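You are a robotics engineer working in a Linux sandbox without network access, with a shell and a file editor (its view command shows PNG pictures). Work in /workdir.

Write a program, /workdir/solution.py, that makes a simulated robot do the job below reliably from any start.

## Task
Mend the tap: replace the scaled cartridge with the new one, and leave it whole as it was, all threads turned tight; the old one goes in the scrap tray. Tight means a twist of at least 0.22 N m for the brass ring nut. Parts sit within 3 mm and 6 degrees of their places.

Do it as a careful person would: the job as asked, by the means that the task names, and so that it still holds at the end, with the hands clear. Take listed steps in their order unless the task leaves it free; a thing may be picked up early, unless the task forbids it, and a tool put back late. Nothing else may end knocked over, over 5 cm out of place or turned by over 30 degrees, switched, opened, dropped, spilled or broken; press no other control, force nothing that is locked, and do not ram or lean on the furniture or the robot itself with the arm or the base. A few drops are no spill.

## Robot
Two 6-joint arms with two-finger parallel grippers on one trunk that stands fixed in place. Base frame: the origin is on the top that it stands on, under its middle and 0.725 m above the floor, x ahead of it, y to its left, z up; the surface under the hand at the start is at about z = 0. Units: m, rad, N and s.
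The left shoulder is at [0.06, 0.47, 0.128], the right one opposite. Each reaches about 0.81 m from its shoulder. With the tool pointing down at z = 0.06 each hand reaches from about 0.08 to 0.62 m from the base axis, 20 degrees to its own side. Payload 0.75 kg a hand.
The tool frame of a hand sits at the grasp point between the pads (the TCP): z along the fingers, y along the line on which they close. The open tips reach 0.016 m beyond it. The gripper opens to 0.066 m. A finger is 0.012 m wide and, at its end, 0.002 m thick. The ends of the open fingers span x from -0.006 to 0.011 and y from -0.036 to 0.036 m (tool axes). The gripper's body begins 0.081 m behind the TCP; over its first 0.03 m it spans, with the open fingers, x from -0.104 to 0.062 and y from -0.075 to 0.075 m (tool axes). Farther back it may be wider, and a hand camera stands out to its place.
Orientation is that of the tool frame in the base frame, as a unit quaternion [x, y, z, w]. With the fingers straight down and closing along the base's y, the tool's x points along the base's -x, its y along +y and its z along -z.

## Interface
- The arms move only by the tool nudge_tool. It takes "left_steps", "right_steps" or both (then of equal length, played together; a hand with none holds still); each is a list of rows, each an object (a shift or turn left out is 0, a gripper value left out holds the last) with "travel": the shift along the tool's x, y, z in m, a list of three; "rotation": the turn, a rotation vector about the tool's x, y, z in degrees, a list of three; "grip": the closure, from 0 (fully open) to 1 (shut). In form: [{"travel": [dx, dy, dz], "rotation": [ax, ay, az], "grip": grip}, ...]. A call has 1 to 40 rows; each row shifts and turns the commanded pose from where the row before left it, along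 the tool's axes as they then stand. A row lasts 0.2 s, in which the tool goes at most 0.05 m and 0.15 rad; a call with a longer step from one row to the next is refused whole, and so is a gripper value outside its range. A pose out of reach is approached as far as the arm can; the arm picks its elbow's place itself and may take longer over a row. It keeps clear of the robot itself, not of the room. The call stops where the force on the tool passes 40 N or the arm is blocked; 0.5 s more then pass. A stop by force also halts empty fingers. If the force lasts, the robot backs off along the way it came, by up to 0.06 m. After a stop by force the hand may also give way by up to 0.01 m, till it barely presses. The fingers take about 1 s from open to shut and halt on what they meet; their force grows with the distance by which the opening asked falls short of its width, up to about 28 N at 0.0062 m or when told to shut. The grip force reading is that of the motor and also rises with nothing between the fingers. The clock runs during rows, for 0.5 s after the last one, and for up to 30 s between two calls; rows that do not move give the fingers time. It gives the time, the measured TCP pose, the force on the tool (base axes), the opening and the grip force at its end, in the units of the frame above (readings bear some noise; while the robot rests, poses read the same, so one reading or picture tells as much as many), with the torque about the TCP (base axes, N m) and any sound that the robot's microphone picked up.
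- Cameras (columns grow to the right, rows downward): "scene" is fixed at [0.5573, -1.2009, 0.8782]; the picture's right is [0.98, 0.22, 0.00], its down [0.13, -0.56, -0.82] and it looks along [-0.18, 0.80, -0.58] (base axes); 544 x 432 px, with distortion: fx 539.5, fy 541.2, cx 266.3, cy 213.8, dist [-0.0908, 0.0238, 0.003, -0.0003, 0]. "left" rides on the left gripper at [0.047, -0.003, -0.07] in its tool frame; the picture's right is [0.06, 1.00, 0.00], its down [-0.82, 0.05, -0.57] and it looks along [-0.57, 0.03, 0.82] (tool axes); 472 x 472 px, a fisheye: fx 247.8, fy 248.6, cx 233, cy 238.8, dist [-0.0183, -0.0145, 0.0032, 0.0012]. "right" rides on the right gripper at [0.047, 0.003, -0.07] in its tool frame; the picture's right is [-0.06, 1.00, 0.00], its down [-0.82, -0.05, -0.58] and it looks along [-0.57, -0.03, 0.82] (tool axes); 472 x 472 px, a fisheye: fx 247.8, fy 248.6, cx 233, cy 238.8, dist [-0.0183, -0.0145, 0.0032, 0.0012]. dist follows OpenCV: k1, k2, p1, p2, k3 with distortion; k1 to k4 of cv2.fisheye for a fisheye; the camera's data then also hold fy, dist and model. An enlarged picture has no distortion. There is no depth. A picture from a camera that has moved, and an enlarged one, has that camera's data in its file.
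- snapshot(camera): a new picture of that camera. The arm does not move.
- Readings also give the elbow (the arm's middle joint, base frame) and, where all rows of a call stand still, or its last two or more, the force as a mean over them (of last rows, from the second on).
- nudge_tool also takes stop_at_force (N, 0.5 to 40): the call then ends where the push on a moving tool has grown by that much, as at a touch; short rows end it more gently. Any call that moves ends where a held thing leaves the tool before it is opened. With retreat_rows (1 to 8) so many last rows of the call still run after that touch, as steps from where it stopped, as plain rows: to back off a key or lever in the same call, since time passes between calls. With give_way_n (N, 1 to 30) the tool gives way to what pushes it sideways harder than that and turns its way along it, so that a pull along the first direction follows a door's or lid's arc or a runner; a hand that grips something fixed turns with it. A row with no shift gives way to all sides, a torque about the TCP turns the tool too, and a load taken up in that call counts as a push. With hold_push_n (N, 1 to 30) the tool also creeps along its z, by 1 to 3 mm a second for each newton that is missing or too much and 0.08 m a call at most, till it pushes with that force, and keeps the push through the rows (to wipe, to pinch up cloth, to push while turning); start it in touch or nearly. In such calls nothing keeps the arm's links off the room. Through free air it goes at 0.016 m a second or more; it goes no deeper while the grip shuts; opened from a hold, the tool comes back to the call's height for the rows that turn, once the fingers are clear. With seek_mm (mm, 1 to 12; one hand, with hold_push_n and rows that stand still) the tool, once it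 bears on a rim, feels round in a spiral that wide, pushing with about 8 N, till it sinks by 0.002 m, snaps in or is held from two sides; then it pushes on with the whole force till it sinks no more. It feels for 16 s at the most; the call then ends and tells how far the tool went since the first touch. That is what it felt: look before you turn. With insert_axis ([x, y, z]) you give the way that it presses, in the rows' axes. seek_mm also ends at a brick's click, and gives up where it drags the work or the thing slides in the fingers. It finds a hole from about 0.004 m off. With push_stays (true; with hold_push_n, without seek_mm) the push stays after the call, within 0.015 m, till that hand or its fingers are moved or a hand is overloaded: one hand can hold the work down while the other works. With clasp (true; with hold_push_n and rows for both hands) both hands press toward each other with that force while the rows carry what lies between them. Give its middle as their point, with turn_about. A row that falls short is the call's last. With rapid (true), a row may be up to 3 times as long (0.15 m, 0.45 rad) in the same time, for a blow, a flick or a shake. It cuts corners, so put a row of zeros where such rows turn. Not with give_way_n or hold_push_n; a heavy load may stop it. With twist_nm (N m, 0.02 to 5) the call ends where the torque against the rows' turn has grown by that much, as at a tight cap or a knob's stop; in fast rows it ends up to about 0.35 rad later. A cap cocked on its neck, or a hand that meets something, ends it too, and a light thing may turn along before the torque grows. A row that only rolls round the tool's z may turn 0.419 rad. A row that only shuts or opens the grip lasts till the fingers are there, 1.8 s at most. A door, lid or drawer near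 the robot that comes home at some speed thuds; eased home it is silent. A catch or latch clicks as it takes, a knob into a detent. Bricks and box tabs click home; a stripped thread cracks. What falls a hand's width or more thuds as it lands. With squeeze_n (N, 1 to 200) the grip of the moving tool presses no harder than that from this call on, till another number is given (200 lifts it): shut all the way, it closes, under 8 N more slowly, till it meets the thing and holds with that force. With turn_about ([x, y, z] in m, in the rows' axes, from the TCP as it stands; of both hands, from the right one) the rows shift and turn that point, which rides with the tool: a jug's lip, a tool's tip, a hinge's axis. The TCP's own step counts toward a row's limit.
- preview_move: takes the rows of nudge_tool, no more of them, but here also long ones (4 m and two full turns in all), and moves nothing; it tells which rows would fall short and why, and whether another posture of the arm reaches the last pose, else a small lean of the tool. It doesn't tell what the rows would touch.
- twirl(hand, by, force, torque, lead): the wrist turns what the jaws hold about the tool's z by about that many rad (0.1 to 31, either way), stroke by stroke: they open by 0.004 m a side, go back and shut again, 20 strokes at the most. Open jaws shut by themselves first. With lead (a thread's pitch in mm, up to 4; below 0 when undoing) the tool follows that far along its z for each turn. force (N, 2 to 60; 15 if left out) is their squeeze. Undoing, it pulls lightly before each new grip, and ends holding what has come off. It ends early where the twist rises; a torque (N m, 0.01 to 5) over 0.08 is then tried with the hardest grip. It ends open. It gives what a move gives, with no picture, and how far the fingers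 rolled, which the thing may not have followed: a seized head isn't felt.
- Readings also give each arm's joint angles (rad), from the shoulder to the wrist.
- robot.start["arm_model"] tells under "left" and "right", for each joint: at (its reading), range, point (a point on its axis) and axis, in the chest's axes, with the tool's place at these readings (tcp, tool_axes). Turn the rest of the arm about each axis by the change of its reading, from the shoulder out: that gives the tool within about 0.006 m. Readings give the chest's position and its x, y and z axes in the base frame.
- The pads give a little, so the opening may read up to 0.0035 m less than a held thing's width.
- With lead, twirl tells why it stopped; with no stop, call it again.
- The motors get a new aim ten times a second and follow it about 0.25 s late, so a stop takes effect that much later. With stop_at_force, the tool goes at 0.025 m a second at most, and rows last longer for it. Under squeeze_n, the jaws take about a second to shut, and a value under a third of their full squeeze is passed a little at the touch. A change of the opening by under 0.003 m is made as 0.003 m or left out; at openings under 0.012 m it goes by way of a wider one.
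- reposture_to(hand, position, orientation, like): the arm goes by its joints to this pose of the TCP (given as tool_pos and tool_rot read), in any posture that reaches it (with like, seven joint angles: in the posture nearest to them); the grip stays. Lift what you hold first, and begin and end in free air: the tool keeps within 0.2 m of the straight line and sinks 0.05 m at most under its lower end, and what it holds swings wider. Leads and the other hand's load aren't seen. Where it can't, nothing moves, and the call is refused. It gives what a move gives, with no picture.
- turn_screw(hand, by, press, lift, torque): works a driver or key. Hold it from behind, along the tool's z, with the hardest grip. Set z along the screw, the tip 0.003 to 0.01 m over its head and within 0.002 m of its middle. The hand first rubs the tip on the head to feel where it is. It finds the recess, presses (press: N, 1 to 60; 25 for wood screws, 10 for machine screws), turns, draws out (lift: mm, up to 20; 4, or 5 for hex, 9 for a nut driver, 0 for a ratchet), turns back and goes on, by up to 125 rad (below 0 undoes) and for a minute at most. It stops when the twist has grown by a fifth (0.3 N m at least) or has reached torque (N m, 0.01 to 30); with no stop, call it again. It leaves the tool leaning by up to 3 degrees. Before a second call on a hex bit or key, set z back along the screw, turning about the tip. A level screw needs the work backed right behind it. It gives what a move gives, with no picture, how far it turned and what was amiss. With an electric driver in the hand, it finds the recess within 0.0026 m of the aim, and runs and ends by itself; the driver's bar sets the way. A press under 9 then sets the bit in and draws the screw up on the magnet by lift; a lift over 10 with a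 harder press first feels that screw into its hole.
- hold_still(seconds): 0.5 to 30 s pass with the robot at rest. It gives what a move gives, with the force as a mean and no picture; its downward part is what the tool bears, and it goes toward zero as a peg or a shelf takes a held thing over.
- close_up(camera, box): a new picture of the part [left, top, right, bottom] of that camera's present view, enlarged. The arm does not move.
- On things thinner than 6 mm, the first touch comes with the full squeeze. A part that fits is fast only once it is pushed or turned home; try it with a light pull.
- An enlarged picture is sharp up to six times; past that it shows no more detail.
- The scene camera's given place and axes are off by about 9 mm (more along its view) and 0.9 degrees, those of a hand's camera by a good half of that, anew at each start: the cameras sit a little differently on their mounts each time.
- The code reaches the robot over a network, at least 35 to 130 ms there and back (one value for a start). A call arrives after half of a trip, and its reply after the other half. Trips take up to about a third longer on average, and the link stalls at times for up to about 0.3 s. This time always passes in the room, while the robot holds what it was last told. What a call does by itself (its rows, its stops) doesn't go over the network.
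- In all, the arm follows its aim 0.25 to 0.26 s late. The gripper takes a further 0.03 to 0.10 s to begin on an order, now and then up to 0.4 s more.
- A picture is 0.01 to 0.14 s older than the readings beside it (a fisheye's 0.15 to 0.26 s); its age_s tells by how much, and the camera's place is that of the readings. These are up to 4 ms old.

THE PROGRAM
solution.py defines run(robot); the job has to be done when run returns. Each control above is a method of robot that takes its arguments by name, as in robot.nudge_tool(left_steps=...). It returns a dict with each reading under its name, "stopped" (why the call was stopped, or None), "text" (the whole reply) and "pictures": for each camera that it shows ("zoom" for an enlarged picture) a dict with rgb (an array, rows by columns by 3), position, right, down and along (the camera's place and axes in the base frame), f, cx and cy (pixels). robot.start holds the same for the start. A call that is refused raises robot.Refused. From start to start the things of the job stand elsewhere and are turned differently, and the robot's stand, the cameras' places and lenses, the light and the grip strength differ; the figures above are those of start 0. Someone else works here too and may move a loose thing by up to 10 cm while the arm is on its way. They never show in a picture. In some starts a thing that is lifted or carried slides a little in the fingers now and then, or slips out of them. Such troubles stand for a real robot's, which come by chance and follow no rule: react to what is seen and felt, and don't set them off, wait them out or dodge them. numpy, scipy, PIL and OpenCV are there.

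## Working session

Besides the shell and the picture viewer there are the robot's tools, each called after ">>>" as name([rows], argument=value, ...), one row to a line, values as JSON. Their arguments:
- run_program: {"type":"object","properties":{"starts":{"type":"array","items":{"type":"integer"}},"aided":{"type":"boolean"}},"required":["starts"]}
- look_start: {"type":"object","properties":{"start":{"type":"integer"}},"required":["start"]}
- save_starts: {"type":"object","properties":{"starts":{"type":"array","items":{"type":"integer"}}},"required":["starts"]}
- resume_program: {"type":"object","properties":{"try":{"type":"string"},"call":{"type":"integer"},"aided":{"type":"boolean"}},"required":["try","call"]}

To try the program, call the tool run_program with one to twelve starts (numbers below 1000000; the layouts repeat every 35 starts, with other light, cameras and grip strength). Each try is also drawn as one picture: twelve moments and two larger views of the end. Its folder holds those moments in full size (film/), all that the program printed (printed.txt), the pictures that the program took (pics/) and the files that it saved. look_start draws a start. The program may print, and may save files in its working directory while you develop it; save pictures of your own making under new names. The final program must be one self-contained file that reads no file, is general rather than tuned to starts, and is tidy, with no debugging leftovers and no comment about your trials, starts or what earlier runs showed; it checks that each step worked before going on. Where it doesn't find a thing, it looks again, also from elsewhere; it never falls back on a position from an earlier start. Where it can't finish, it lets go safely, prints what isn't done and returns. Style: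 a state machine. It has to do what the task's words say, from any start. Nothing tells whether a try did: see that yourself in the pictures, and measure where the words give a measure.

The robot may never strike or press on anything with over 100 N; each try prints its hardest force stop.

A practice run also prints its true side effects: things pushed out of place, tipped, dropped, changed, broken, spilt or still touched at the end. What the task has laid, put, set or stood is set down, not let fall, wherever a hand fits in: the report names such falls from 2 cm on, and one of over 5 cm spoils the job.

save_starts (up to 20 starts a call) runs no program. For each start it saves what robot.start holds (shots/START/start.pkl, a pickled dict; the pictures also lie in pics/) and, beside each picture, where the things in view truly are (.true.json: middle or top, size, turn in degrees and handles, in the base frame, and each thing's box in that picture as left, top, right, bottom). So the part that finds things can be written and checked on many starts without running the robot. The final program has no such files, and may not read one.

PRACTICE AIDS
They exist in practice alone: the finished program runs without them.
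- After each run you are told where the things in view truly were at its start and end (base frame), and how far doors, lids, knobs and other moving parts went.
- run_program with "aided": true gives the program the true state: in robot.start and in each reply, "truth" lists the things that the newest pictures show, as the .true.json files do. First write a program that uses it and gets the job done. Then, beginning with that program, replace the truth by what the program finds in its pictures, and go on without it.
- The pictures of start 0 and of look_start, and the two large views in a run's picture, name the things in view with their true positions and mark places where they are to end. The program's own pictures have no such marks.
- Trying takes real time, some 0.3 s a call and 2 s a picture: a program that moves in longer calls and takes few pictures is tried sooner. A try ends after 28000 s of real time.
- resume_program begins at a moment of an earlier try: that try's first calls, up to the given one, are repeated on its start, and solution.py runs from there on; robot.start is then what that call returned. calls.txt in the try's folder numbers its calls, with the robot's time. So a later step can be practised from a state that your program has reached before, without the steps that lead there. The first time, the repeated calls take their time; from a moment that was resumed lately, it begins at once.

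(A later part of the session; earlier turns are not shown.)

```bash
cd /workdir && cat src/p4_scene.py
```

```text
# ---------------------------------------------------------------- the plate and the lever's dots

def tap_hides(eye, points):
    """Which points (tap frame) the whole tap may hide from the eye."""
    hidden = behind(((0.031, 0.045, 0.12), (0.023, 0.12, 0.146)), eye, points)
    for x in np.arange(-0.035, -0.12, -0.013):
        bars = [(0.013, 0.06, 0.092)] + [(0.013, 0.138, 0.146)] * int(x > -0.08)
        hidden |= behind(bars, eye - [x, 0, 0], points - [x, 0, 0])
    return hidden


def plate_outline(view, tap, fillet=0.003):
    """The plate's silhouette that the view can show: points, outward and tangent directions, in the tap frame."""
    eye, half, edges = apply(inv(tap), view.pose[:3, 3]), PLATE_HALF - fillet, []
    for axis, along in enumerate(np.eye(3)):
        others = [(axis + 1) % 3, (axis + 2) % 3]
        for signs in ((-1, -1), (-1, 1), (1, -1), (1, 1)):
            if (signs * (eye - PLATE_MIDDLE)[others] > PLATE_HALF[others]).sum() == 1:
                corner = np.zeros(3)
                corner[others] = signs
                middle = PLATE_MIDDLE + corner * half
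                side = unit(np.cross(middle - eye, along))
                side *= np.sign(side @ corner)
                middle += fillet * side
                edges.append(segment(middle - along * half, middle + along * half, side, 0.003))
    points, outward, along = (np.vstack(column) for column in zip(*edges))
    shown = view.shows_beyond(apply(tap, points)) & ~tap_hides(eye, points)
    return points[shown], outward[shown], along[shown]


def plate_marks(view, tap, reach):
    """Where the view shows the plate's outline: its points (tap frame), their pixels and normals."""
    points, outward, along = plate_outline(view, tap)
    pixels, normals = in_picture(view, tap, points, outward, along)
    if not len(points):
        return points, pixels, normals
    offsets, colours = view.profiles(pixels, normals, reach + 3)
    fall = -gaussian_filter1d(blueness(colours), 2.5, axis=1, order=1, mode="nearest")
    pixels += peaks(offsets, fall * (np.abs(offsets) <= reach))[:, None] * normals
    offsets, colours = view.profiles(pixels, normals, 7)
    inner, outer = colours[:, offsets <= -3].mean(1), colours[:, offsets >= 3].mean(1)
    tint = colours[..., 2] * np.exp(-blueness(outer))[:, None] - colours[..., 0]
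    fall = -gaussian_filter1d(tint, 2.0, axis=1, order=1, mode="nearest")
    pixels += peaks(offsets, fall * (np.abs(offsets) <= 2.5))[:, None] * normals
    good = (blueness(inner) > np.maximum(blueness(outer) + 0.15, 0.08)) & (outer[:, 1] > 0.3 * inner[:, 1])
    good &= view.inside(pixels, 6)
    return points[good], pixels[good], normals[good]


def on_each_side(points):
    """How many of these points of the plate's outline lie on its sides that face along x, and along y."""
    return (np.abs(points[:, :2]) > PLATE_HALF[:2] - 0.003).sum(0)


def mark_misses(view, tap, marks, camera=None):
    points, pixels, normals = marks
    return ((view.project(apply(tap, points), camera) - pixels) * normals).sum(1)


def fit_plate(view, tap, reaches, spread):
    """Pull the tap's pose onto the plate in one view. Gives it with the marks that it fits."""
    for reach in reaches:
        marks = plate_marks(view, tap, reach)
        change = solve(lambda x: mark_misses(view, tap @ motion(x), marks), np.zeros(6), max(reach / 3, 0.7), spread)
        tap = tap @ motion(change)
    close = np.abs(mark_misses(view, tap, marks)) < 1
    return tap, [column[close] for column in marks]


def centre_on_plate(view, tap):
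    """Shift a rough pose of the tap onto the blue patch nearby."""
    top = Map(view, raised(tap, 0.04), 0.2, 0.002)
    blue = blur(blueness(top.rgb), 1.0)
    patch = np.clip((blue - np.median(blue[top.seen]) - 0.1) / 0.2, 0, 1) * top.seen
    steps = np.abs(np.arange(-45, 46) * top.cell)
    shape = np.where((steps < PLATE_HALF[0]) & (steps[:, None] < PLATE_HALF[1]), 1.0, -2.0)
    cell, = summits(cv2.filter2D(patch, -1, shape, borderType=cv2.BORDER_CONSTANT), 1, 1)
    return pose(tap[:3, :3], top.points[cell] * [1, 1, 0])


def blue_patches(view, place, within):
    """Middles of patches near a place that are of the plate's size and bluer than what lies round them."""
    top = Map(view, pose(place=[*view.tool[:2, 3], 0.04]), 0.4, 0.005)
    blue = blur(blueness(top.rgb), 1.0)
    raw = np.clip(blue * 100 + 128, 0, 255).astype(np.uint8)
    ground = cv2.morphologyEx(raw, cv2.MORPH_OPEN, cv2.getStructuringElement(cv2.MORPH_ELLIPSE, (13, 13)))
    patch = np.clip((blue - np.percentile(ground[top.seen] / 100 - 1.28, 90) - 0.1) / 0.2, 0, 1) * top.seen
    size = blur(patch * (norm(top.points[..., :2] - place[:2], axis=-1) < within + 0.03), 9)
    return [top.points[cell] for cell in summits(size, 2, 30) if size[cell] > 0.1]


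def find_dots(view, place, half):
    """The pose of a lever that stands upright near this place, by its blue and its red dot; or None."""
    top = Map(view, pose(place=place + LEVER.height * UP), half, 0.0007)
    blue, red = ((blur(tint, 2) - blur(tint, 7)) * top.seen for tint in (blueness(top.rgb), redness(top.rgb)))
    pairs = [(min(blue[b], red[r]), top.points[b], top.points[r])
             for b in summits(blue, 8, 8) for r in summits(red, 8, 8)
             if abs(norm(top.points[b] - top.points[r]) - 0.01) < 0.0015]
    strength, blue_dot, red_dot = max(pairs, key=lambda pair: pair[0], default=(0, None, None))
    if strength < 0.15:
        return None
    rotation = turned(heading(red_dot - blue_dot) - np.pi / 2)
    return pose(rotation, (blue_dot + red_dot) / 2 - rotation @ DOTS.mean(0))


def dot_middles(view, lever):
    """The middles of the blue and the red dot, for a lever whose pose is roughly known."""
    middles = []
    for dot, tint in zip(DOTS, ([-1, 0, 1], [1, -1, 0])):
        top = Map(view, lever @ pose(place=dot), 0.0065, 0.0002)
        strength = top.rgb @ tint
        strength -= np.median(strength)
        weights = np.clip(strength / max(strength.max(), 1), 0.3, 0.7) - 0.3 + 1e-9
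        middles.append(np.average(top.points.reshape(-1, 3), 0, weights.ravel()))
    return np.array(middles)


def dot_marks(view, tap):
    """Marks, as plate_marks gives them, for the dots of the lever on the tap."""
    pixels = view.project(dot_middles(view, tap @ pose(place=LEVER.seat * UP)))
    return np.repeat(DOTS + LEVER.seat * UP, 8, 0), np.repeat(pixels, 8, 0), np.tile(np.eye(2), (8, 1))


def along_dots(view, lever):
    """The lever's pose, turned about its axis to agree with its dots."""
    blue, red = apply(inv(lever), dot_middles(view, lever))
    return lever @ pose(turned(heading(red - blue) - np.pi / 2))


# ---------------------------------------------------------------- the scene

class Scene:
    """What the hand camera has found out about the tap and the things round it."""

    def __init__(self, arm):
        self.arm = arm
        self.lookouts = cycle(LOOKOUTS)
        self.tap = None
        self.tray = None
        self.fitted = {LEVER, DOME, NUT, OLD}
        self.loose = {}           # the pose of each part that lies about, as last seen
        self.unseen = set()       # the parts that have to be looked for
        self.grey = None          # the board's colour
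        self.board = None         # its corners
        self.spots = None         # points of the board, and the free room round each
        self.room = None

    # --- the tap

    def find_tap(self):
        """Look down from one place after another for a blue plate, and from over it for the lever's dots."""
        arm = self.arm
        for bearing, distance in islice(self.lookouts, len(LOOKOUTS)):
            place = arm.shoulder * [1, 1, 0] + turned(bearing) @ [distance, 0, 0.32]
            arm.travel(pose(down(bearing, -0.25), place))
            for patch in blue_patches(arm.snapshot(), arm.shoulder, REACH):
                arm.travel(pose(down(arm.bearing(patch)), [*patch[:2], place[2]]))
                for middle in blue_patches(arm.snapshot(), patch, 0.1):
                    foot = np.r_[middle[:2], LEVER.seat]
                    lever = find_dots(arm.close_up(foot + LEVER.height * UP, [0.06, 0.06, 0]), foot, 0.06)
                    if lever is not None:
                        self.tap = at_height(lever, 0.0)
                        return
        raise Trouble("the tap was not found")

    def over_tap(self, roll, place, lean=(0, 0)):
        """A pose of the tool, given in axes on the tap that point away from the shoulder."""
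        axes = pose(turned(self.arm.bearing(self.tap[:, 3])), self.tap[:3, 3])
        return axes @ pose(about([*lean, 0]) @ down(-roll), place)

    def calibrate(self):
        """Fit the tap's pose and the arm's errors to views of the plate and the dots from all sides."""
        arm, free, views, marks = self.arm, [0.01] * 3 + [0.04] * 3, [], []
        for roll, place, lean in CALIBRATION_VIEWS:
            arm.move(arm.within_reach(self.over_tap(roll, place, lean)))
            view = arm.close_up(apply(self.tap, [0, 0, 0.06]), [0.08, 0.08, 0.04])
            tap, found = fit_plate(view, centre_on_plate(view, self.tap), (25, 15, 8, 4, 3), free)
            if not views and len(found[0]) > 60:
                self.tap = pose(turned(yaw_of(tap)), apply(tap, [0, 0, 0.08]) * [1, 1, 0])
            views.append(view)
            marks.append(found)
        rough, x = self.tap, np.zeros(15)
        spread = [0.02, 0.02, 0.05] + [0.005] + [0.01, 0.01, 0.05, 0.05, 0.03] + [0.005] * 6

        def misses(x):
            self.tap = rough @ pose(turned(x[2]), [x[0], x[1], 0])
            arm.correct(x[3:])
            return np.concatenate([mark_misses(view, self.tap, found, arm.tool(view.q) @ arm.mount)
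                                   for view, found in zip(views, marks)])

        for scales in ((50, 15, 5, 2), (2, 1), (2, 1)):
            for scale in scales:
                x = solve(misses, x, scale, spread, 2)
            agreed = np.split(np.abs(misses(x)) < 1.5, np.cumsum([len(found[0]) for found in marks])[:-1])
            for k, view in enumerate(views):
                view.tool = arm.tool(view.q)
                view.pose = view.tool @ arm.mount
                tap, found = fit_plate(view, self.tap, (8, 3), free)
                marks[k] = [np.vstack(pair) for pair in zip(found, dot_marks(view, tap))]
        if min(map(np.sum, agreed)) < 45 or (np.abs(x / spread)[3:] > 3.5).any():
            arm.correct(np.zeros(12))
            raise Trouble("the views of the plate do not agree")

    def fit_tap(self, guess, reaches):
        """Take the tap's pose from a close view of its plate. False if the plate is not near the guess."""
        view = self.arm.close_up(apply(guess, PLATE_MIDDLE), [0.085, 0.085, 0.015])
        tap, marks = fit_plate(view, guess, reaches, [0.003, 0.003, 1e-6, 1e-6, 1e-6, 0.03])
        found, shown = on_each_side(marks[0]), on_each_side(plate_outline(view, tap)[0])
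        if found.sum() < 25 or (found < 0.4 * shown - 4).any():
            return False
        self.tap = pose(turned(yaw_of(tap)), tap[:3, 3] * [1, 1, 0])
        return True

    def check_tap(self):
        """The tap stands loose: follow its small shifts, from above it."""
        if not self.fit_tap(self.tap, (12, 6, 3)):
            raise Trouble("the tap is not where it was")

    def follow_tap(self):
        """Find the tap again, wherever it has been moved."""
        for view in self.views_from(self.tap[:3, 3], (0.0, 1.2, 2.4, -1.2, -2.4)):
            for turn in (0.0, 0.25, -0.25, 0.5, -0.5):
                if self.fit_tap(centre_on_plate(view, self.tap @ pose(turned(turn))), (25, 15, 8, 4, 3)):
                    return
        raise Trouble("the tap was not found again")

    # --- the parts

    def tint(self, view, points):
        """The blueness of these points in the view, taken from that of the board."""
        return np.median(blueness(view.sample(view.project(points)[None]))) - blueness(self.grey)

    def looks_like(self, part, view, frame):
        """Whether the colours at this pose are the part's."""
        if part is LEVER:
            blue, red = view.sample(view.project(apply(frame, DOTS))[None])[0]
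            return blueness(blue) - blueness(self.grey) > 0.2 and redness(red) - redness(self.grey) > 0.2
        stem = apply(frame, 0.004 * circle(0.004)[0] + part.hold * UP)
        if not upright(frame) and self.tint(view, stem) > BRASS:
            return False
        radius, _, top = part.solids[0]
        points = apply(frame, 0.85 * radius * circle(radius)[0] + top * UP)
        points = points[view.shows(points)]
        return len(points) >= 10 and part.tints[0] < self.tint(view, points) < part.tints[1]

    def match(self, part, view, guess, reach):
        """The part's pose within this reach of the guess, and the share of its outline that the view confirms."""
        grain = max(reach / 14, 0.001)
        steps = np.arange(-reach, reach + grain / 2, grain)
        frame = likeliest(part, view, [pose(place=[x, y, 0]) @ guess for x in steps for y in steps], grain)
        spread = [0.003, 0.003, *((0.0002, 1e-4, 1e-4) if upright(guess) else (0.001, 0.04, 0.04)), 0.05]
        frame, share = refine(part, view, frame, pose(place=part.middle(frame)), spread)
        return frame, share * self.looks_like(part, view, frame)

    def locate(self, part, guess, reach=0.012, tilts=()):
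        """The pose of a part that rests within this reach of the guess, or has toppled there by one of the tilts."""
        size = (0.05 if part is LEVER or tilts or not upright(guess) else part.radius) + reach
        view = self.arm.close_up(part.middle(guess), [size, size, part.height / 2])
        if part is LEVER:
            guess, reach = find_dots(view, guess[:3, 3], reach + 0.02), 0.001
            if guess is None:
                return None
        guesses = [guess] + [guess @ toppled(part, yaw, tilt) for tilt in tilts for yaw in np.arange(0, 2 * np.pi, 0.2)]
        frame, share = max((self.match(part, view, guess, reach) for guess in guesses), key=lambda pair: pair[1])
        if share < (0.5 if upright(frame) else 0.35):
            return None
        return along_dots(view, frame) if part is LEVER else frame

    def on_tap(self, part):
        """The pose of the part if it is seen in its place on the tap, else None."""
        for roll in (0.0, 1.2, -1.2):
            self.arm.travel(self.over_tap(roll, [0, 0, part.seat + part.height + 0.05]))
            self.check_tap()
            frame = self.locate(part, raised(self.tap, part.seat), 0.003)
            if frame is not None:
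                return frame
        return None

    def in_hand(self):
        """The pose of the held part in the tool frame, seen anew, or None. It may have slid or swung."""
        part, tool = self.arm.part, self.arm.tool()
        guess, pads = tool @ self.arm.grasp, tool @ pose(place=PAD)
        view = self.arm.close_up(part.middle(guess), [0.04, 0.04, part.height / 2])
        spread = [0.002, 0.0005, 0.001, 0.003, 0.02, 0.03 if part is LEVER else 0.003]
        best, most = refine(part, view, guess, pads, spread)
        for grain in (0.0015, 0.003):
            steps = np.arange(-4, 5) * grain
            frames = [pads @ motion([x, 0, z, 0, swing / 0.03, 0]) @ inv(pads) @ guess
                      for x in steps for z in steps for swing in steps]
            frame, share = refine(part, view, likeliest(part, view, frames, grain), pads, spread)
            if share > most + 0.05:
                best, most = frame, share
        if most < 0.5:
            return None
        return inv(tool) @ (along_dots(view, best) if part is LEVER else best)

    def views_from(self, place, rolls=(-2.4, -1.2, 0.0, 1.2, 2.4)):
        """Wide views to all sides from over a place, one after the other."""
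        for roll in rolls:
            self.arm.travel(pose(down(self.arm.bearing(place) - roll), [*place[:2], 0.25]))
            yield self.arm.snapshot()

    def views_all_over(self, *first):
        """Wide views from the given places, then from over the tap and from either side of it."""
        shoulder, tap = self.arm.shoulder, self.tap[:3, 3]
        for place in (*first, *(shoulder + turned(turn) @ (tap - shoulder) for turn in (0.0, 0.45, -0.45))):
            yield from self.views_from(place, (0.0, 1.2, 2.4, -1.2, -2.4))

    def sightings(self, part, view):
        """Places over which the view shows a small thing of about the part's colour."""
        rise, eye = 0.7 * part.solids[0][2], view.pose[:3, 3]
        top = Map(view, raised(self.tap, BOARD + rise), 0.5, 0.003)
        around = cv2.medianBlur(top.rgb.astype(np.uint8), 35).astype(np.float32)
        odd = norm(np.log((top.rgb + 20) / (around + 20)), axis=-1)
        tint = blueness(top.rgb) - blueness(self.grey)
        odd = np.clip(odd / 0.3 - 0.5, 0, 1) * (tint > part.tints[0]) * (tint < part.tints[1])
        odd *= top.seen & ~tap_hides(apply(inv(self.tap), eye), apply(inv(self.tap), top.points))
        size = blur(odd, 4) - blur(odd, 14)
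        for way in (top.points[cell] - eye for cell in summits(size, 4, 12) if size[cell] > 0.2):
            for level in (PLATE_TOP, BOARD, 0.0):
                place = self.ground(eye + way * (level + rise - eye[2]) / way[2])
                if place[2] >= level:
                    break
            if self.off_board(place) < 0.15:
                yield place

    def spot(self, part, place, reach, tilts):
        """Look for a loose part at the place and note its pose. True if it is there."""
        frame = self.locate(part, pose(place=place), reach, tilts)
        if frame is not None:
            self.loose[part] = frame
        return frame is not None

    def spot_part(self, part, view):
        """Look closely at each sighting of the part in the present view. True if one of them is the part."""
        reach = 0.035 if part is LEVER else 0.02
        return any(self.spot(part, place, reach, part.tilts[:1]) for place in self.sightings(part, view))

    def spot_on_tap(self, part):
        """Whether the part has fallen back into its place, or lies in the mouth of the tap."""
        if self.on_tap(part) is not None:
            self.fitted.add(part)
            return True
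        return bool(part.tilts) and self.spot(part, apply(self.tap, (part.rim - 0.005) * UP), 0.012, part.tilts)

    def search(self, part):
        """Find a part that is not where it was thought to be: round there first, then all over."""
        self.unseen.add(part)
        last = [self.loose.pop(part)[:3, 3]] if part in self.loose else []
        near_tap = all(norm(place[:2] - self.tap[:2, 3]) < 0.05 for place in last)
        if not (near_tap and self.spot_on_tap(part)
                or any(self.spot_part(part, view) for view in self.views_all_over(*last))):
            raise Trouble(f"the {part.name} was not found")
        self.unseen.remove(part)

    # --- the tray and the board

    def spot_tray(self, view):
        """Take the tray's pose from the view if that shows enough of it."""
        top = Map(view, raised(self.tap, 0.033), 0.6, 0.004)
        red = (redness(top.rgb) - redness(self.grey) > 0.65) & top.seen
        red = cv2.morphologyEx(red.astype(np.uint8), cv2.MORPH_OPEN, np.ones((3, 3)))
        count, labels = cv2.connectedComponents(cv2.dilate(red, np.ones((9, 9))))
        for label in range(1, count):
            points = top.points[(labels == label) & (red > 0)]
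            middle, sides, angle = cv2.minAreaRect(points[:, :2].astype(np.float32))
            if np.abs(np.sort(sides) - 2 * TRAY_HALF).max() < 0.022 and len(points) * top.cell ** 2 > 0.008:
                yaw = np.radians(angle + 90 * (sides[0] > sides[1]))
                self.tray = pose(turned(yaw), [*middle, TRAY_FLOOR])
                return True
        return False

    def find_tray(self):
        last = [] if self.tray is None else [self.tray[:3, 3]]
        if not any(self.spot_tray(view) for view in self.views_all_over(*last)):
            raise Trouble("the scrap tray was not found")

    def in_tray(self, part):
        """See where the tray is now, and whether the part is in it."""
        self.find_tray()
        return part in self.loose and self.ground(part.middle(self.loose[part]))[2] == TRAY_FLOOR

    def survey(self):
        """Find the tray, the new cartridge and the free parts of the board."""
        view = self.arm.snapshot()
        ring = apply(self.tap, 0.105 * circle(0.105)[0] + BOARD * UP)
        self.grey = np.median(view.sample(view.project(ring[view.shows(ring)])[None])[0], axis=0)
        bare = taken = 0
        for view in self.views_from(self.tap[:3, 3]):
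            top = Map(view, raised(self.tap, BOARD), 0.45, 0.004)
            shade = np.log((blur(top.rgb, 0.7) + 8) / (self.grey + 8))
            grey = (np.ptp(shade, axis=-1) < 0.2) & (np.abs(shade[..., 1]) < 0.6)
            bare, taken = bare + (top.seen & grey), taken + (top.seen & ~grey)
            if self.tray is None:
                self.spot_tray(view)
            if NEW not in self.loose:
                self.spot_part(NEW, view)
        room = cv2.distanceTransform((bare > taken).astype(np.uint8), cv2.DIST_L2, 5) * top.cell
        labels = cv2.connectedComponents((room > 0.01).astype(np.uint8))[1]
        beside_tap = (norm(top.points - self.tap[:3, 3], axis=-1) < 0.13) & (room > 0.02)
        board = np.isin(labels, labels[beside_tap])
        if not board.any():
            raise Trouble("no free place was seen on the board")
        self.spots, self.room = top.points[board], room[board]
        self.board = cv2.boxPoints(cv2.minAreaRect(self.spots[:, :2].astype(np.float32)))

    def off_board(self, place):
        return 0.0 if self.board is None else -cv2.pointPolygonTest(self.board, tuple(place[:2]), True)

    def ground(self, place):
        """The point under this place on the plate, the tray, the board or the table."""
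        for frame, half, level in ((self.tap, PLATE_HALF, PLATE_TOP), (self.tray, TRAY_HALF, TRAY_FLOOR)):
            if frame is not None and (np.abs(apply(inv(frame), place))[:2] < half[:2]).all():
                return np.r_[place[:2], level]
        return np.r_[place[:2], 0.0 if self.off_board(place) > 0.02 else BOARD]

    def obstacles(self, but=None):
        """Points on the tap and on the things that lie about."""
        spout = [[x, y, z] for x in np.arange(-0.125, 0, 0.01) for y in (-0.01, 0.01) for z in (0.065, 0.09)]
        plate = [[x, y, PLATE_TOP] for x in np.linspace(-0.06, 0.06, 13) for y in np.linspace(-0.07, 0.07, 15)]
        column = surface(((0.028, 0.06, 0.08), (0.028, 0.1, 0.12), (0.006, 0.13, 0.137)))
        clouds = [apply(self.tap, np.vstack([spout, plate, column]))]
        if self.tray is not None:
            steps = np.linspace(-1, 1, 14)
            rim = [(*(TRAY_HALF * (x, y)), 0.021) for x in steps for y in steps if max(abs(x), abs(y)) == 1]
            clouds.append(apply(self.tray, rim))
        for part, frame in self.loose.items():
            if part is not but:
                clouds.append(apply(frame, bulk(part)))
        return np.vstack(clouds)

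    def avoid(self, place):
        self.room[norm(self.spots - place, axis=1) < 0.04] = 0.0

    def free_spot(self):
        """A place to stand a part: well on the board, clear of all else, and with room for a leaning hand."""
        points, spots, shoulder = self.obstacles(), self.spots[:, :2], self.arm.shoulder[:2]
        clear = cKDTree(points[:, :2]).query(spots)[0]
        backward = unit(shoulder - spots) @ turned(SKEW)[:2, :2].T
        way = cKDTree(points[points[:, 2] > 0.05, :2]).query(spots + 0.11 * backward)[0]
        from_tap, from_shoulder = norm(spots - self.tap[:2, 3], axis=1), norm(spots - shoulder, axis=1)
        lacks = np.maximum([3 * (0.055 - self.room), 2 * (0.08 - clear), 0.11 - way, 0.16 - from_tap,
                            np.abs(from_shoulder - 0.35) - 0.12], 0).sum(0)
        return self.spots[np.argmin(10 * lacks + from_tap + 0.3 * from_shoulder)]
```

```bash
cd /workdir && cat src/p5_job.py
```

```text
# ---------------------------------------------------------------- handling parts

class Hand:
    """Takes, carries and puts parts, and checks that it has them."""

    def __init__(self, arm, scene):
        self.arm, self.scene = arm, scene

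    # --- taking

    def approaches(self, part, frame):
        """Orientations of the tool that take an upright part, each with a cost."""
        if part is LEVER:
            yaws = [(yaw_of(frame) + half + turn, half + abs(turn)) for half in (0, np.pi) for turn in (0, 0.6, -0.6)]
        else:
            yaws = [(self.arm.bearing(frame[:, 3]) + turn, abs(turn)) for turn in np.arange(-2.4, 2.5, 0.3)]
        return [(down(yaw, lean), 0.1 * cost + lean) for yaw, cost in yaws for lean in LEANS]

    def approaches_on_side(self, frame):
        """The same for a cartridge on its side. Best are those along its stem, for they can stand it up."""
        for turn, lean, sign in product(np.linspace(-1.5, 1.5, 13) * SKEW, LEANS, (1, -1)):
            fingers = down(self.arm.bearing(frame[:, 3]) + turn, lean)[:, 2]
            across = sign * unit(np.cross(fingers, frame[:3, 2]))
            rotation = np.c_[np.cross(across, fingers), across, fingers]
            if abs(across[2]) < 0.35 and lean_of(rotation) > -0.35:
                slant = abs(lean_of(frame[:3, :3].T @ rotation))
                yield rotation, abs(across[2]) + 0.1 * abs(turn) + (slant if slant < 0.85 else 1.5 + lean)

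    def grasps(self, part, frame):
        """Poses of the tool, within the arm's reach, that take the part where it is, each with a cost."""
        arm = self.arm
        for rotation, cost in self.approaches(part, frame) if upright(frame) else self.approaches_on_side(frame):
            goal = pose(rotation, apply(frame, part.hold * UP)) @ pose(place=-PAD)
            at_tap = raised(self.scene.tap, part.seat) @ inv(frame) @ goal
            if arm.suits(goal) and (part is not LEVER or abs(arm.roll(at_tap)) < ROLL - 0.2):
                yield goal, cost

    def best_grasp(self, part, frame, opening):
        points = self.scene.obstacles(part)
        rated = [(cost + 200 * max(0.012 - clearance(goal, opening, points), 0), goal)
                 for goal, cost in self.grasps(part, frame)]
        if not rated:
            raise Trouble(f"the {part.name} is out of reach")
        return min(rated, key=lambda pair: pair[0])[1]

    def close_on(self, part, frame, goal):
        """From right above the goal, come down to it and shut the fingers on the part."""
        arm = self.arm
        arm.descend(raised(goal, part.height - part.hold + 0.011), fine=0.004)
        arm.trim(goal, within=0.0015)
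        if not arm.descend(raised(goal, 0.0005), fine=0.0015) and arm.height() > goal[2, 3] + 0.003:
            raise Trouble(f"the fingers met something over the {part.name}")
        arm.open_to(0.0)
        if abs(arm.gap - part.width) > 0.0025:
            raise Trouble(f"the fingers did not get the {part.name}")
        arm.part, arm.grasp = part, inv(arm.tool()) @ frame
        arm.grasp[1, 3] = 0.0

    def take_on_tap(self, part, foot, yaw, lean=0.0, pad=PAD):
        """Shut the fingers on a part of the tap whose foot is at this height."""
        arm, scene = self.arm, self.scene

        def goal():
            return pose(down(yaw, lean), apply(scene.tap, (foot + part.hold) * UP)) @ pose(place=-pad)

        arm.open_to(OPEN)
        arm.travel(raised(goal(), 0.055))
        scene.check_tap()
        self.close_on(part, raised(scene.tap, foot), goal())

    def draw_off(self, limit):
        """Pull the gripped part off the tap. False if it stays there."""
        arm, part = self.arm, self.arm.part
        if not arm.pull(part.rim - part.seat + 0.006, limit):
            self.check()
            arm.ease()
            return False
        self.scene.fitted.discard(part)
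        arm.move(arm.within_reach(at_height(arm.tool(), TRAVEL)), 0.008)
        self.check()
        return True

    def pull_off(self, part, yaw, lean=0.0):
        self.take_on_tap(part, part.seat, yaw, lean)
        if not self.draw_off(35):
            raise Trouble(f"the {part.name} did not come off")

    def take_up(self, part):
        """Take up a loose part as it rests."""
        arm, scene = self.arm, self.scene
        guess, opening = scene.loose[part], min(part.width + 0.03, OPEN)
        goal = self.best_grasp(part, guess, opening)
        arm.open_to(OPEN)
        arm.travel(raised(goal, 0.055))
        frame = scene.locate(part, guess)
        if frame is None:
            scene.search(part)
            raise Trouble(f"the {part.name} was not where it had been")
        scene.loose[part] = frame
        if part is LEVER and abs(wrap(yaw_of(frame) - yaw_of(guess))) > 0.15:
            raise Trouble(f"the {part.name} has been turned")
        arm.open_to(opening)
        self.close_on(part, frame, pose(place=apply(frame - guess, part.hold * UP)) @ goal)
        del scene.loose[part]
        arm.move(raised(arm.tool(), 0.04), 0.008)
        self.check()

    def pick_up(self, part):
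        """Get a loose part into the fingers from above. One that lies on its side is stood up first."""
        for _ in range(3):
            if self.arm.part is None:
                self.take_up(part)
            if self.holds_from_above():
                return
            self.park()
        raise Trouble(f"the {part.name} could not be stood up")

    # --- holding

    def holds(self):
        return self.arm.part is not None and self.arm.gap > 0.45 * self.arm.part.width

    def check(self):
        """Make sure that the part is still held, and see how it lies. True if the fingers have it squarely."""
        arm, part = self.arm, self.arm.part
        if not self.holds():
            raise Trouble(f"the {part.name} has left the fingers")
        seen = self.scene.in_hand() if self.holds_from_above() else None
        if seen is None:
            return False
        arm.grasp, pads = seen, apply(inv(seen), PAD)
        return abs(arm.gap - part.width) < 0.002 and norm(pads[:2]) < 0.005 and pads[2] < part.height + 0.004

    def foot(self):
        return (self.arm.tool() @ self.arm.grasp)[:3, 3]

    def slant(self):
        """The lean that the tool has when the held part is upright."""
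        return lean_of(inv(self.arm.grasp))

    def holds_from_above(self):
        return -0.4 < self.slant() < 1.1

    def resting(self, place):
        """The held part's pose on the place, turned to suit the arm: upright, unless it is held too far aslant."""
        arm, slant = self.arm, self.slant()
        yaw = arm.bearing(place) + (0.0 if self.holds_from_above() else SKEW)
        fingers_along_x = pose(turned((np.pi if slant < -0.4 else 0.0) - yaw_of(inv(arm.grasp))))
        rest = pose(turned(yaw)) if -0.9 < slant < 1.1 else toppled(arm.part, yaw)
        return pose(place=place) @ rest @ fingers_along_x

    # --- putting

    def let_go(self):
        """Open the fingers and draw them up clear."""
        arm = self.arm
        arm.ease()
        arm.open_to(min(arm.gap + 0.03, OPEN))
        arm.part = None
        arm.move(arm.within_reach(at_height(arm.tool(), min(arm.height() + 0.06, 0.3))), 0.012)
        arm.open_to(OPEN)

    def set_down(self, place):
        """Lower the held part until it rests on the place, let go, and see that it is there."""
        arm, scene, part = self.arm, self.scene, self.arm.part
        arm.travel(raised(self.resting(place) @ inv(arm.grasp), 0.075))
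        self.check()
        rest = self.resting(place)
        goal = rest @ inv(arm.grasp)
        for _ in range(8):
            if not arm.reaches(raised(goal, 0.04)):
                goal = pose(about(-0.06 * goal[:3, 1]), place) @ pose(place=-place) @ goal
        arm.move(arm.within_reach(raised(goal, 0.07)))
        arm.descend(raised(goal, -0.02), arm.grasp[:3, 3], coarse=0.005)
        foot = self.foot()
        if foot[2] > rest[2, 3] + 0.012 or not self.holds():
            scene.avoid(place)
            raise Trouble(f"the {part.name} could not be set down")
        guess = pose(rest[:3, :3], [*foot[:2], rest[2, 3]])
        scene.loose[part] = guess
        self.let_go()
        frame = scene.locate(part, guess)
        if frame is None:
            scene.search(part)
        else:
            scene.loose[part] = frame

    def park(self):
        if self.arm.part is not None:
            self.set_down(self.scene.free_spot())

    def put_on_tap(self):
        """Lower the held part into its place in the tap and let go."""
        arm, scene, part = self.arm, self.scene, self.arm.part

        def seated():
            seat = raised(scene.tap, part.seat)
            return (seat if part is LEVER else self.resting(seat[:3, 3])) @ inv(arm.grasp)

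        clear = (part.rim if part is NEW else LEVER.rim) + 0.025 - part.seat
        arm.travel(raised(seated(), clear))
        if not self.check():
            self.park()
            raise Trouble(f"the {part.name} lay badly in the fingers")
        scene.check_tap()
        goal, tip, arm.snapped = seated(), arm.grasp[:3, 3], False
        arm.move(raised(goal, clear - 0.005), 0.005)
        poised = raised(goal, part.rim - part.seat + 0.003)
        if arm.descend(poised, tip, fine=0.0015):
            arm.trim(poised, tip, 0.0005)
            arm.descend(raised(poised, -0.009), tip, fine=0.0015, coarse=0.0015)
        if self.holds() and self.foot()[2] > max(part.rim - 0.004, part.seat + 0.002):
            arm.ease()
            arm.seek()
        borne = not arm.descend(raised(goal, -0.01), tip, part.push, 0.003, 0.003, gain=0.2)
        if part is not NEW:       # the tap now hides most of a cartridge
            self.check()
        if not (borne and self.holds()) or self.foot()[2] > part.seat + 0.006:
            raise Trouble(f"the {part.name} did not go in")
        scene.fitted.add(part)
        if part is LEVER:
            self.align_lever()
        self.let_go()

    def align_lever(self):
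        """Turn the held lever on its stem until it is in line with the spout."""
        arm = self.arm
        arm.ease()
        for _ in range(3):
            askew = wrap(yaw_of(arm.tool() @ arm.grasp) - yaw_of(self.scene.tap))
            if abs(askew) > 0.025:
                arm.spin(askew, 0.03)
                self.check()

    def press_home(self, part, gap):
        """Press on the part's top with the fingertips, until it snaps in or bears a firm push."""
        arm, top = self.arm, apply(self.scene.tap, (part.seat + part.height) * UP)
        goal = pose(down(arm.bearing(top)), top) @ pose(place=-TIP)
        arm.travel(raised(goal, 0.03))
        arm.open_to(gap)
        arm.descend(raised(goal, 0.005), TIP)
        arm.trim(goal, TIP)
        arm.descend(raised(goal, -0.004), TIP)
        push = 0.0
        while not (arm.snapped or arm.stopped) and arm.borne < 34 and push < 45:
            if abs(arm.height() - goal[2, 3]) > 0.004:
                break
            arm.push_more(3.0)
            push += 3.0
        if not arm.stopped:
            arm.push_more(-push)
        arm.move(raised(arm.tool(), 0.04), 0.008)
        arm.open_to(OPEN)


class Wrench:
    """Turns the ring nut with the fingers, stroke by stroke."""

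    def __init__(self, hand):
        self.hand, self.arm, self.scene = hand, hand.arm, hand.scene
        self.foot = NUT_HOME      # the nut's height, reckoned from its turns
        self.idle = 0.0           # the twist that the wrist's own friction takes

    def grip(self, roll):
        """Take the nut afresh with the wrist at this roll."""
        arm, tap = self.arm, self.scene.tap
        yaw = arm.bearing(tap[:, 3]) - roll
        if arm.part is None:
            return self.hand.take_on_tap(NUT, self.foot, yaw, pad=PAD * UP)
        arm.open_to(OPEN)
        arm.part = None
        goal = pose(down(yaw), apply(tap, (self.foot + NUT.hold + PAD[2]) * UP))
        arm.move(raised(arm.tool(), 0.03), 0.012)
        arm.spin(arm.joints(goal)[5] - arm.q[5], 0.35)
        self.idle = abs(arm.mean_twist())
        self.hand.close_on(NUT, raised(tap, self.foot), goal)

    def turn(self, angle, step, **options):
        """Turn the gripped nut, clockwise if the angle is above zero."""
        arm, before = self.arm, self.arm.q[5]
        arm.spin(angle, step, PITCH, **options)
        self.foot = np.clip(self.foot - PITCH * (arm.q[5] - before) / (2 * np.pi), NUT_HOME, NUT.seat)
        if not self.hand.holds() or norm(arm.miss(self.scene.tap, ORIGIN)) > 0.008:
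            raise Trouble("the fingers slid off the nut")

    def undo(self):
        """Unscrew the nut and lift it off."""
        self.grip(STROKE / 2)
        for _ in range(8):
            if self.foot >= NUT.seat and self.hand.draw_off(13):
                return
            if self.arm.q[5] < 0:
                self.grip(STROKE / 2)
            self.turn(-STROKE, 0.15)
        raise Trouble("the nut did not come off")

    def run_down(self):
        """Screw the nut on until it is tight. False if it does not get so."""
        for _ in range(8):
            self.grip(-STROKE / 2)
            self.turn(STROKE, 0.06, twist_nm=0.18)
            if self.arm.stopped and self.pull_tight():
                return self.foot < NUT_HOME + PITCH
        return False

    def pull_tight(self):
        """With a fresh grip, turn on in small steps until the twist is well over tight."""
        arm, most = self.arm, 0.0
        self.grip(arm.roll(arm.tool()) % (np.pi / 6) - np.pi / 3 * np.sign(arm.q[5]))
        for _ in range(12):
            self.turn(0.03, 0.04)
            most = max(most, arm.mean_twist() - max(self.idle, 0.1))
            if most > 1.55 * TIGHT:
                break
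        arm.spin(-most / STIFFNESS[5], 0.1)
        return most > 1.25 * TIGHT


# ---------------------------------------------------------------- the job

class Job:
    """The state machine. Each state is a method that checks its own work and names the next state.

    A state that fails is tried again after recover(), which brings up to date where the tap and the parts are."""

    def __init__(self, robot):
        self.robot = robot
        self.arm = Arm(robot, "right")
        self.scene = Scene(self.arm)
        self.hand = Hand(self.arm, self.scene)
        self.wrench = Wrench(self.hand)

    def run(self):
        state, failures, troubled = self.make_room, Counter(), False
        while state is not None:
            try:
                if troubled:
                    self.recover()
                state, troubled = state(), False
            except (Trouble, self.robot.Refused) as trouble:
                failures[state], troubled = failures[state] + 1, True
                if failures[state] == ATTEMPTS:
                    return self.give_up(state, trouble)
        print("The tap is mended, and the scaled cartridge is in the scrap tray.")

    def back_off(self):
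        """Get the hand up clear: with a free part that it holds, without one that sits in the tap."""
        arm, scene, part = self.arm, self.scene, self.arm.part
        if self.hand.holds() and part not in scene.fitted:
            if arm.pull(np.clip(TRAVEL - arm.height(), 0.0, 0.04), 25):
                return
        if part is not None and not (self.hand.holds() and part in scene.fitted):
            scene.fitted.discard(part)
            scene.loose[part] = pose(place=[*arm.tool()[:2, 3], BOARD])
            scene.unseen.add(part)
        self.hand.let_go()

    def recover(self):
        self.back_off()
        if self.scene.grey is not None:
            self.scene.follow_tap()
            for part in list(self.scene.unseen):
                self.scene.search(part)

    def give_up(self, state, trouble):
        for step in (self.back_off, self.hand.park, self.hand.park, self.back_off):
            with suppress(Trouble, self.robot.Refused):
                step()
        print(f"Not done: the step '{state.__name__.replace('_', ' ')}' and all after it, because {trouble}.")

    # --- finding things

    def make_room(self):
        other = Arm(self.robot, "left")
        rest = pose(down(0.0), other.shoulder + [0.22, -0.02, 0.17])
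        if other.tool()[1, 3] < rest[1, 3] - 0.1:
            other.move(rest)
        return self.find_the_tap

    def find_the_tap(self):
        self.scene.find_tap()
        self.scene.calibrate()
        return self.look_round

    def look_round(self):
        self.scene.survey()
        if self.scene.tray is None:
            self.scene.find_tray()
        if NEW not in self.scene.loose:
            self.scene.search(NEW)
        return self.take_lever_off

    # --- taking the tap apart

    def bearing(self):
        return self.arm.bearing(self.scene.tap[:, 3])

    def take_lever_off(self):
        if LEVER in self.scene.fitted:
            self.hand.pull_off(LEVER, yaw_of(self.scene.tap))
        self.hand.park()
        return self.take_dome_off

    def take_dome_off(self):
        if DOME in self.scene.fitted:
            self.hand.pull_off(DOME, self.bearing())
        self.hand.park()
        return self.take_nut_off

    def take_nut_off(self):
        if NUT in self.scene.fitted:
            self.wrench.undo()
        self.hand.park()
        return self.scrap_old_cartridge

    def scrap_old_cartridge(self):
        hand, scene = self.hand, self.scene
        if not scene.in_tray(OLD):
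            if OLD in scene.fitted:
                lean = abs(lean_of(hand.best_grasp(OLD, scene.tray, 0.02)))
                hand.pull_off(OLD, self.bearing(), lean)
            hand.pick_up(OLD)
            hand.set_down(scene.tray[:3, 3])
            if not scene.in_tray(OLD):
                raise Trouble("the scaled cartridge is not in the tray")
        return self.put_new_cartridge_in

    # --- putting it together

    def fit(self, part):
        """Put the part in its place unless it is there, and see it there."""
        scene = self.scene
        if part not in scene.fitted:
            self.hand.pick_up(part)
            self.hand.put_on_tap()
        frame = scene.on_tap(part)
        if frame is None:
            scene.fitted.discard(part)
            scene.unseen.add(part)
            raise Trouble(f"the {part.name} is not seen in its place")
        return frame

    def snap_on(self, part, gap):
        self.hand.press_home(part, gap)
        if not self.arm.snapped:
            self.hand.pull_off(part, yaw_of(self.scene.tap))
            raise Trouble(f"the {part.name} did not snap in")

    def put_new_cartridge_in(self):
        self.fit(NEW)
        return self.screw_nut_on

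    def screw_nut_on(self):
        self.fit(NUT)
        if not self.wrench.run_down():
            self.wrench.undo()
            raise Trouble("the nut did not come tight at the end of its thread")
        self.hand.let_go()
        self.scene.check_tap()
        return self.put_dome_on

    def put_dome_on(self):
        self.fit(DOME)
        self.snap_on(DOME, 0.03)
        self.fit(DOME)
        return self.put_lever_on

    def put_lever_on(self):
        self.align_lever(np.radians(3))
        self.snap_on(LEVER, 0.0)
        self.align_lever(np.radians(4.5))
        return self.draw_back

    def align_lever(self, within):
        yaw = yaw_of(self.fit(LEVER))
        if abs(wrap(yaw - yaw_of(self.scene.tap))) > within:
            self.hand.pull_off(LEVER, yaw)
            raise Trouble("the lever was not in line with the spout")

    def draw_back(self):
        self.arm.travel(self.scene.over_tap(0.0, [-0.05, 0.0, 0.28]))


def run(robot):
    Job(robot).run()
```

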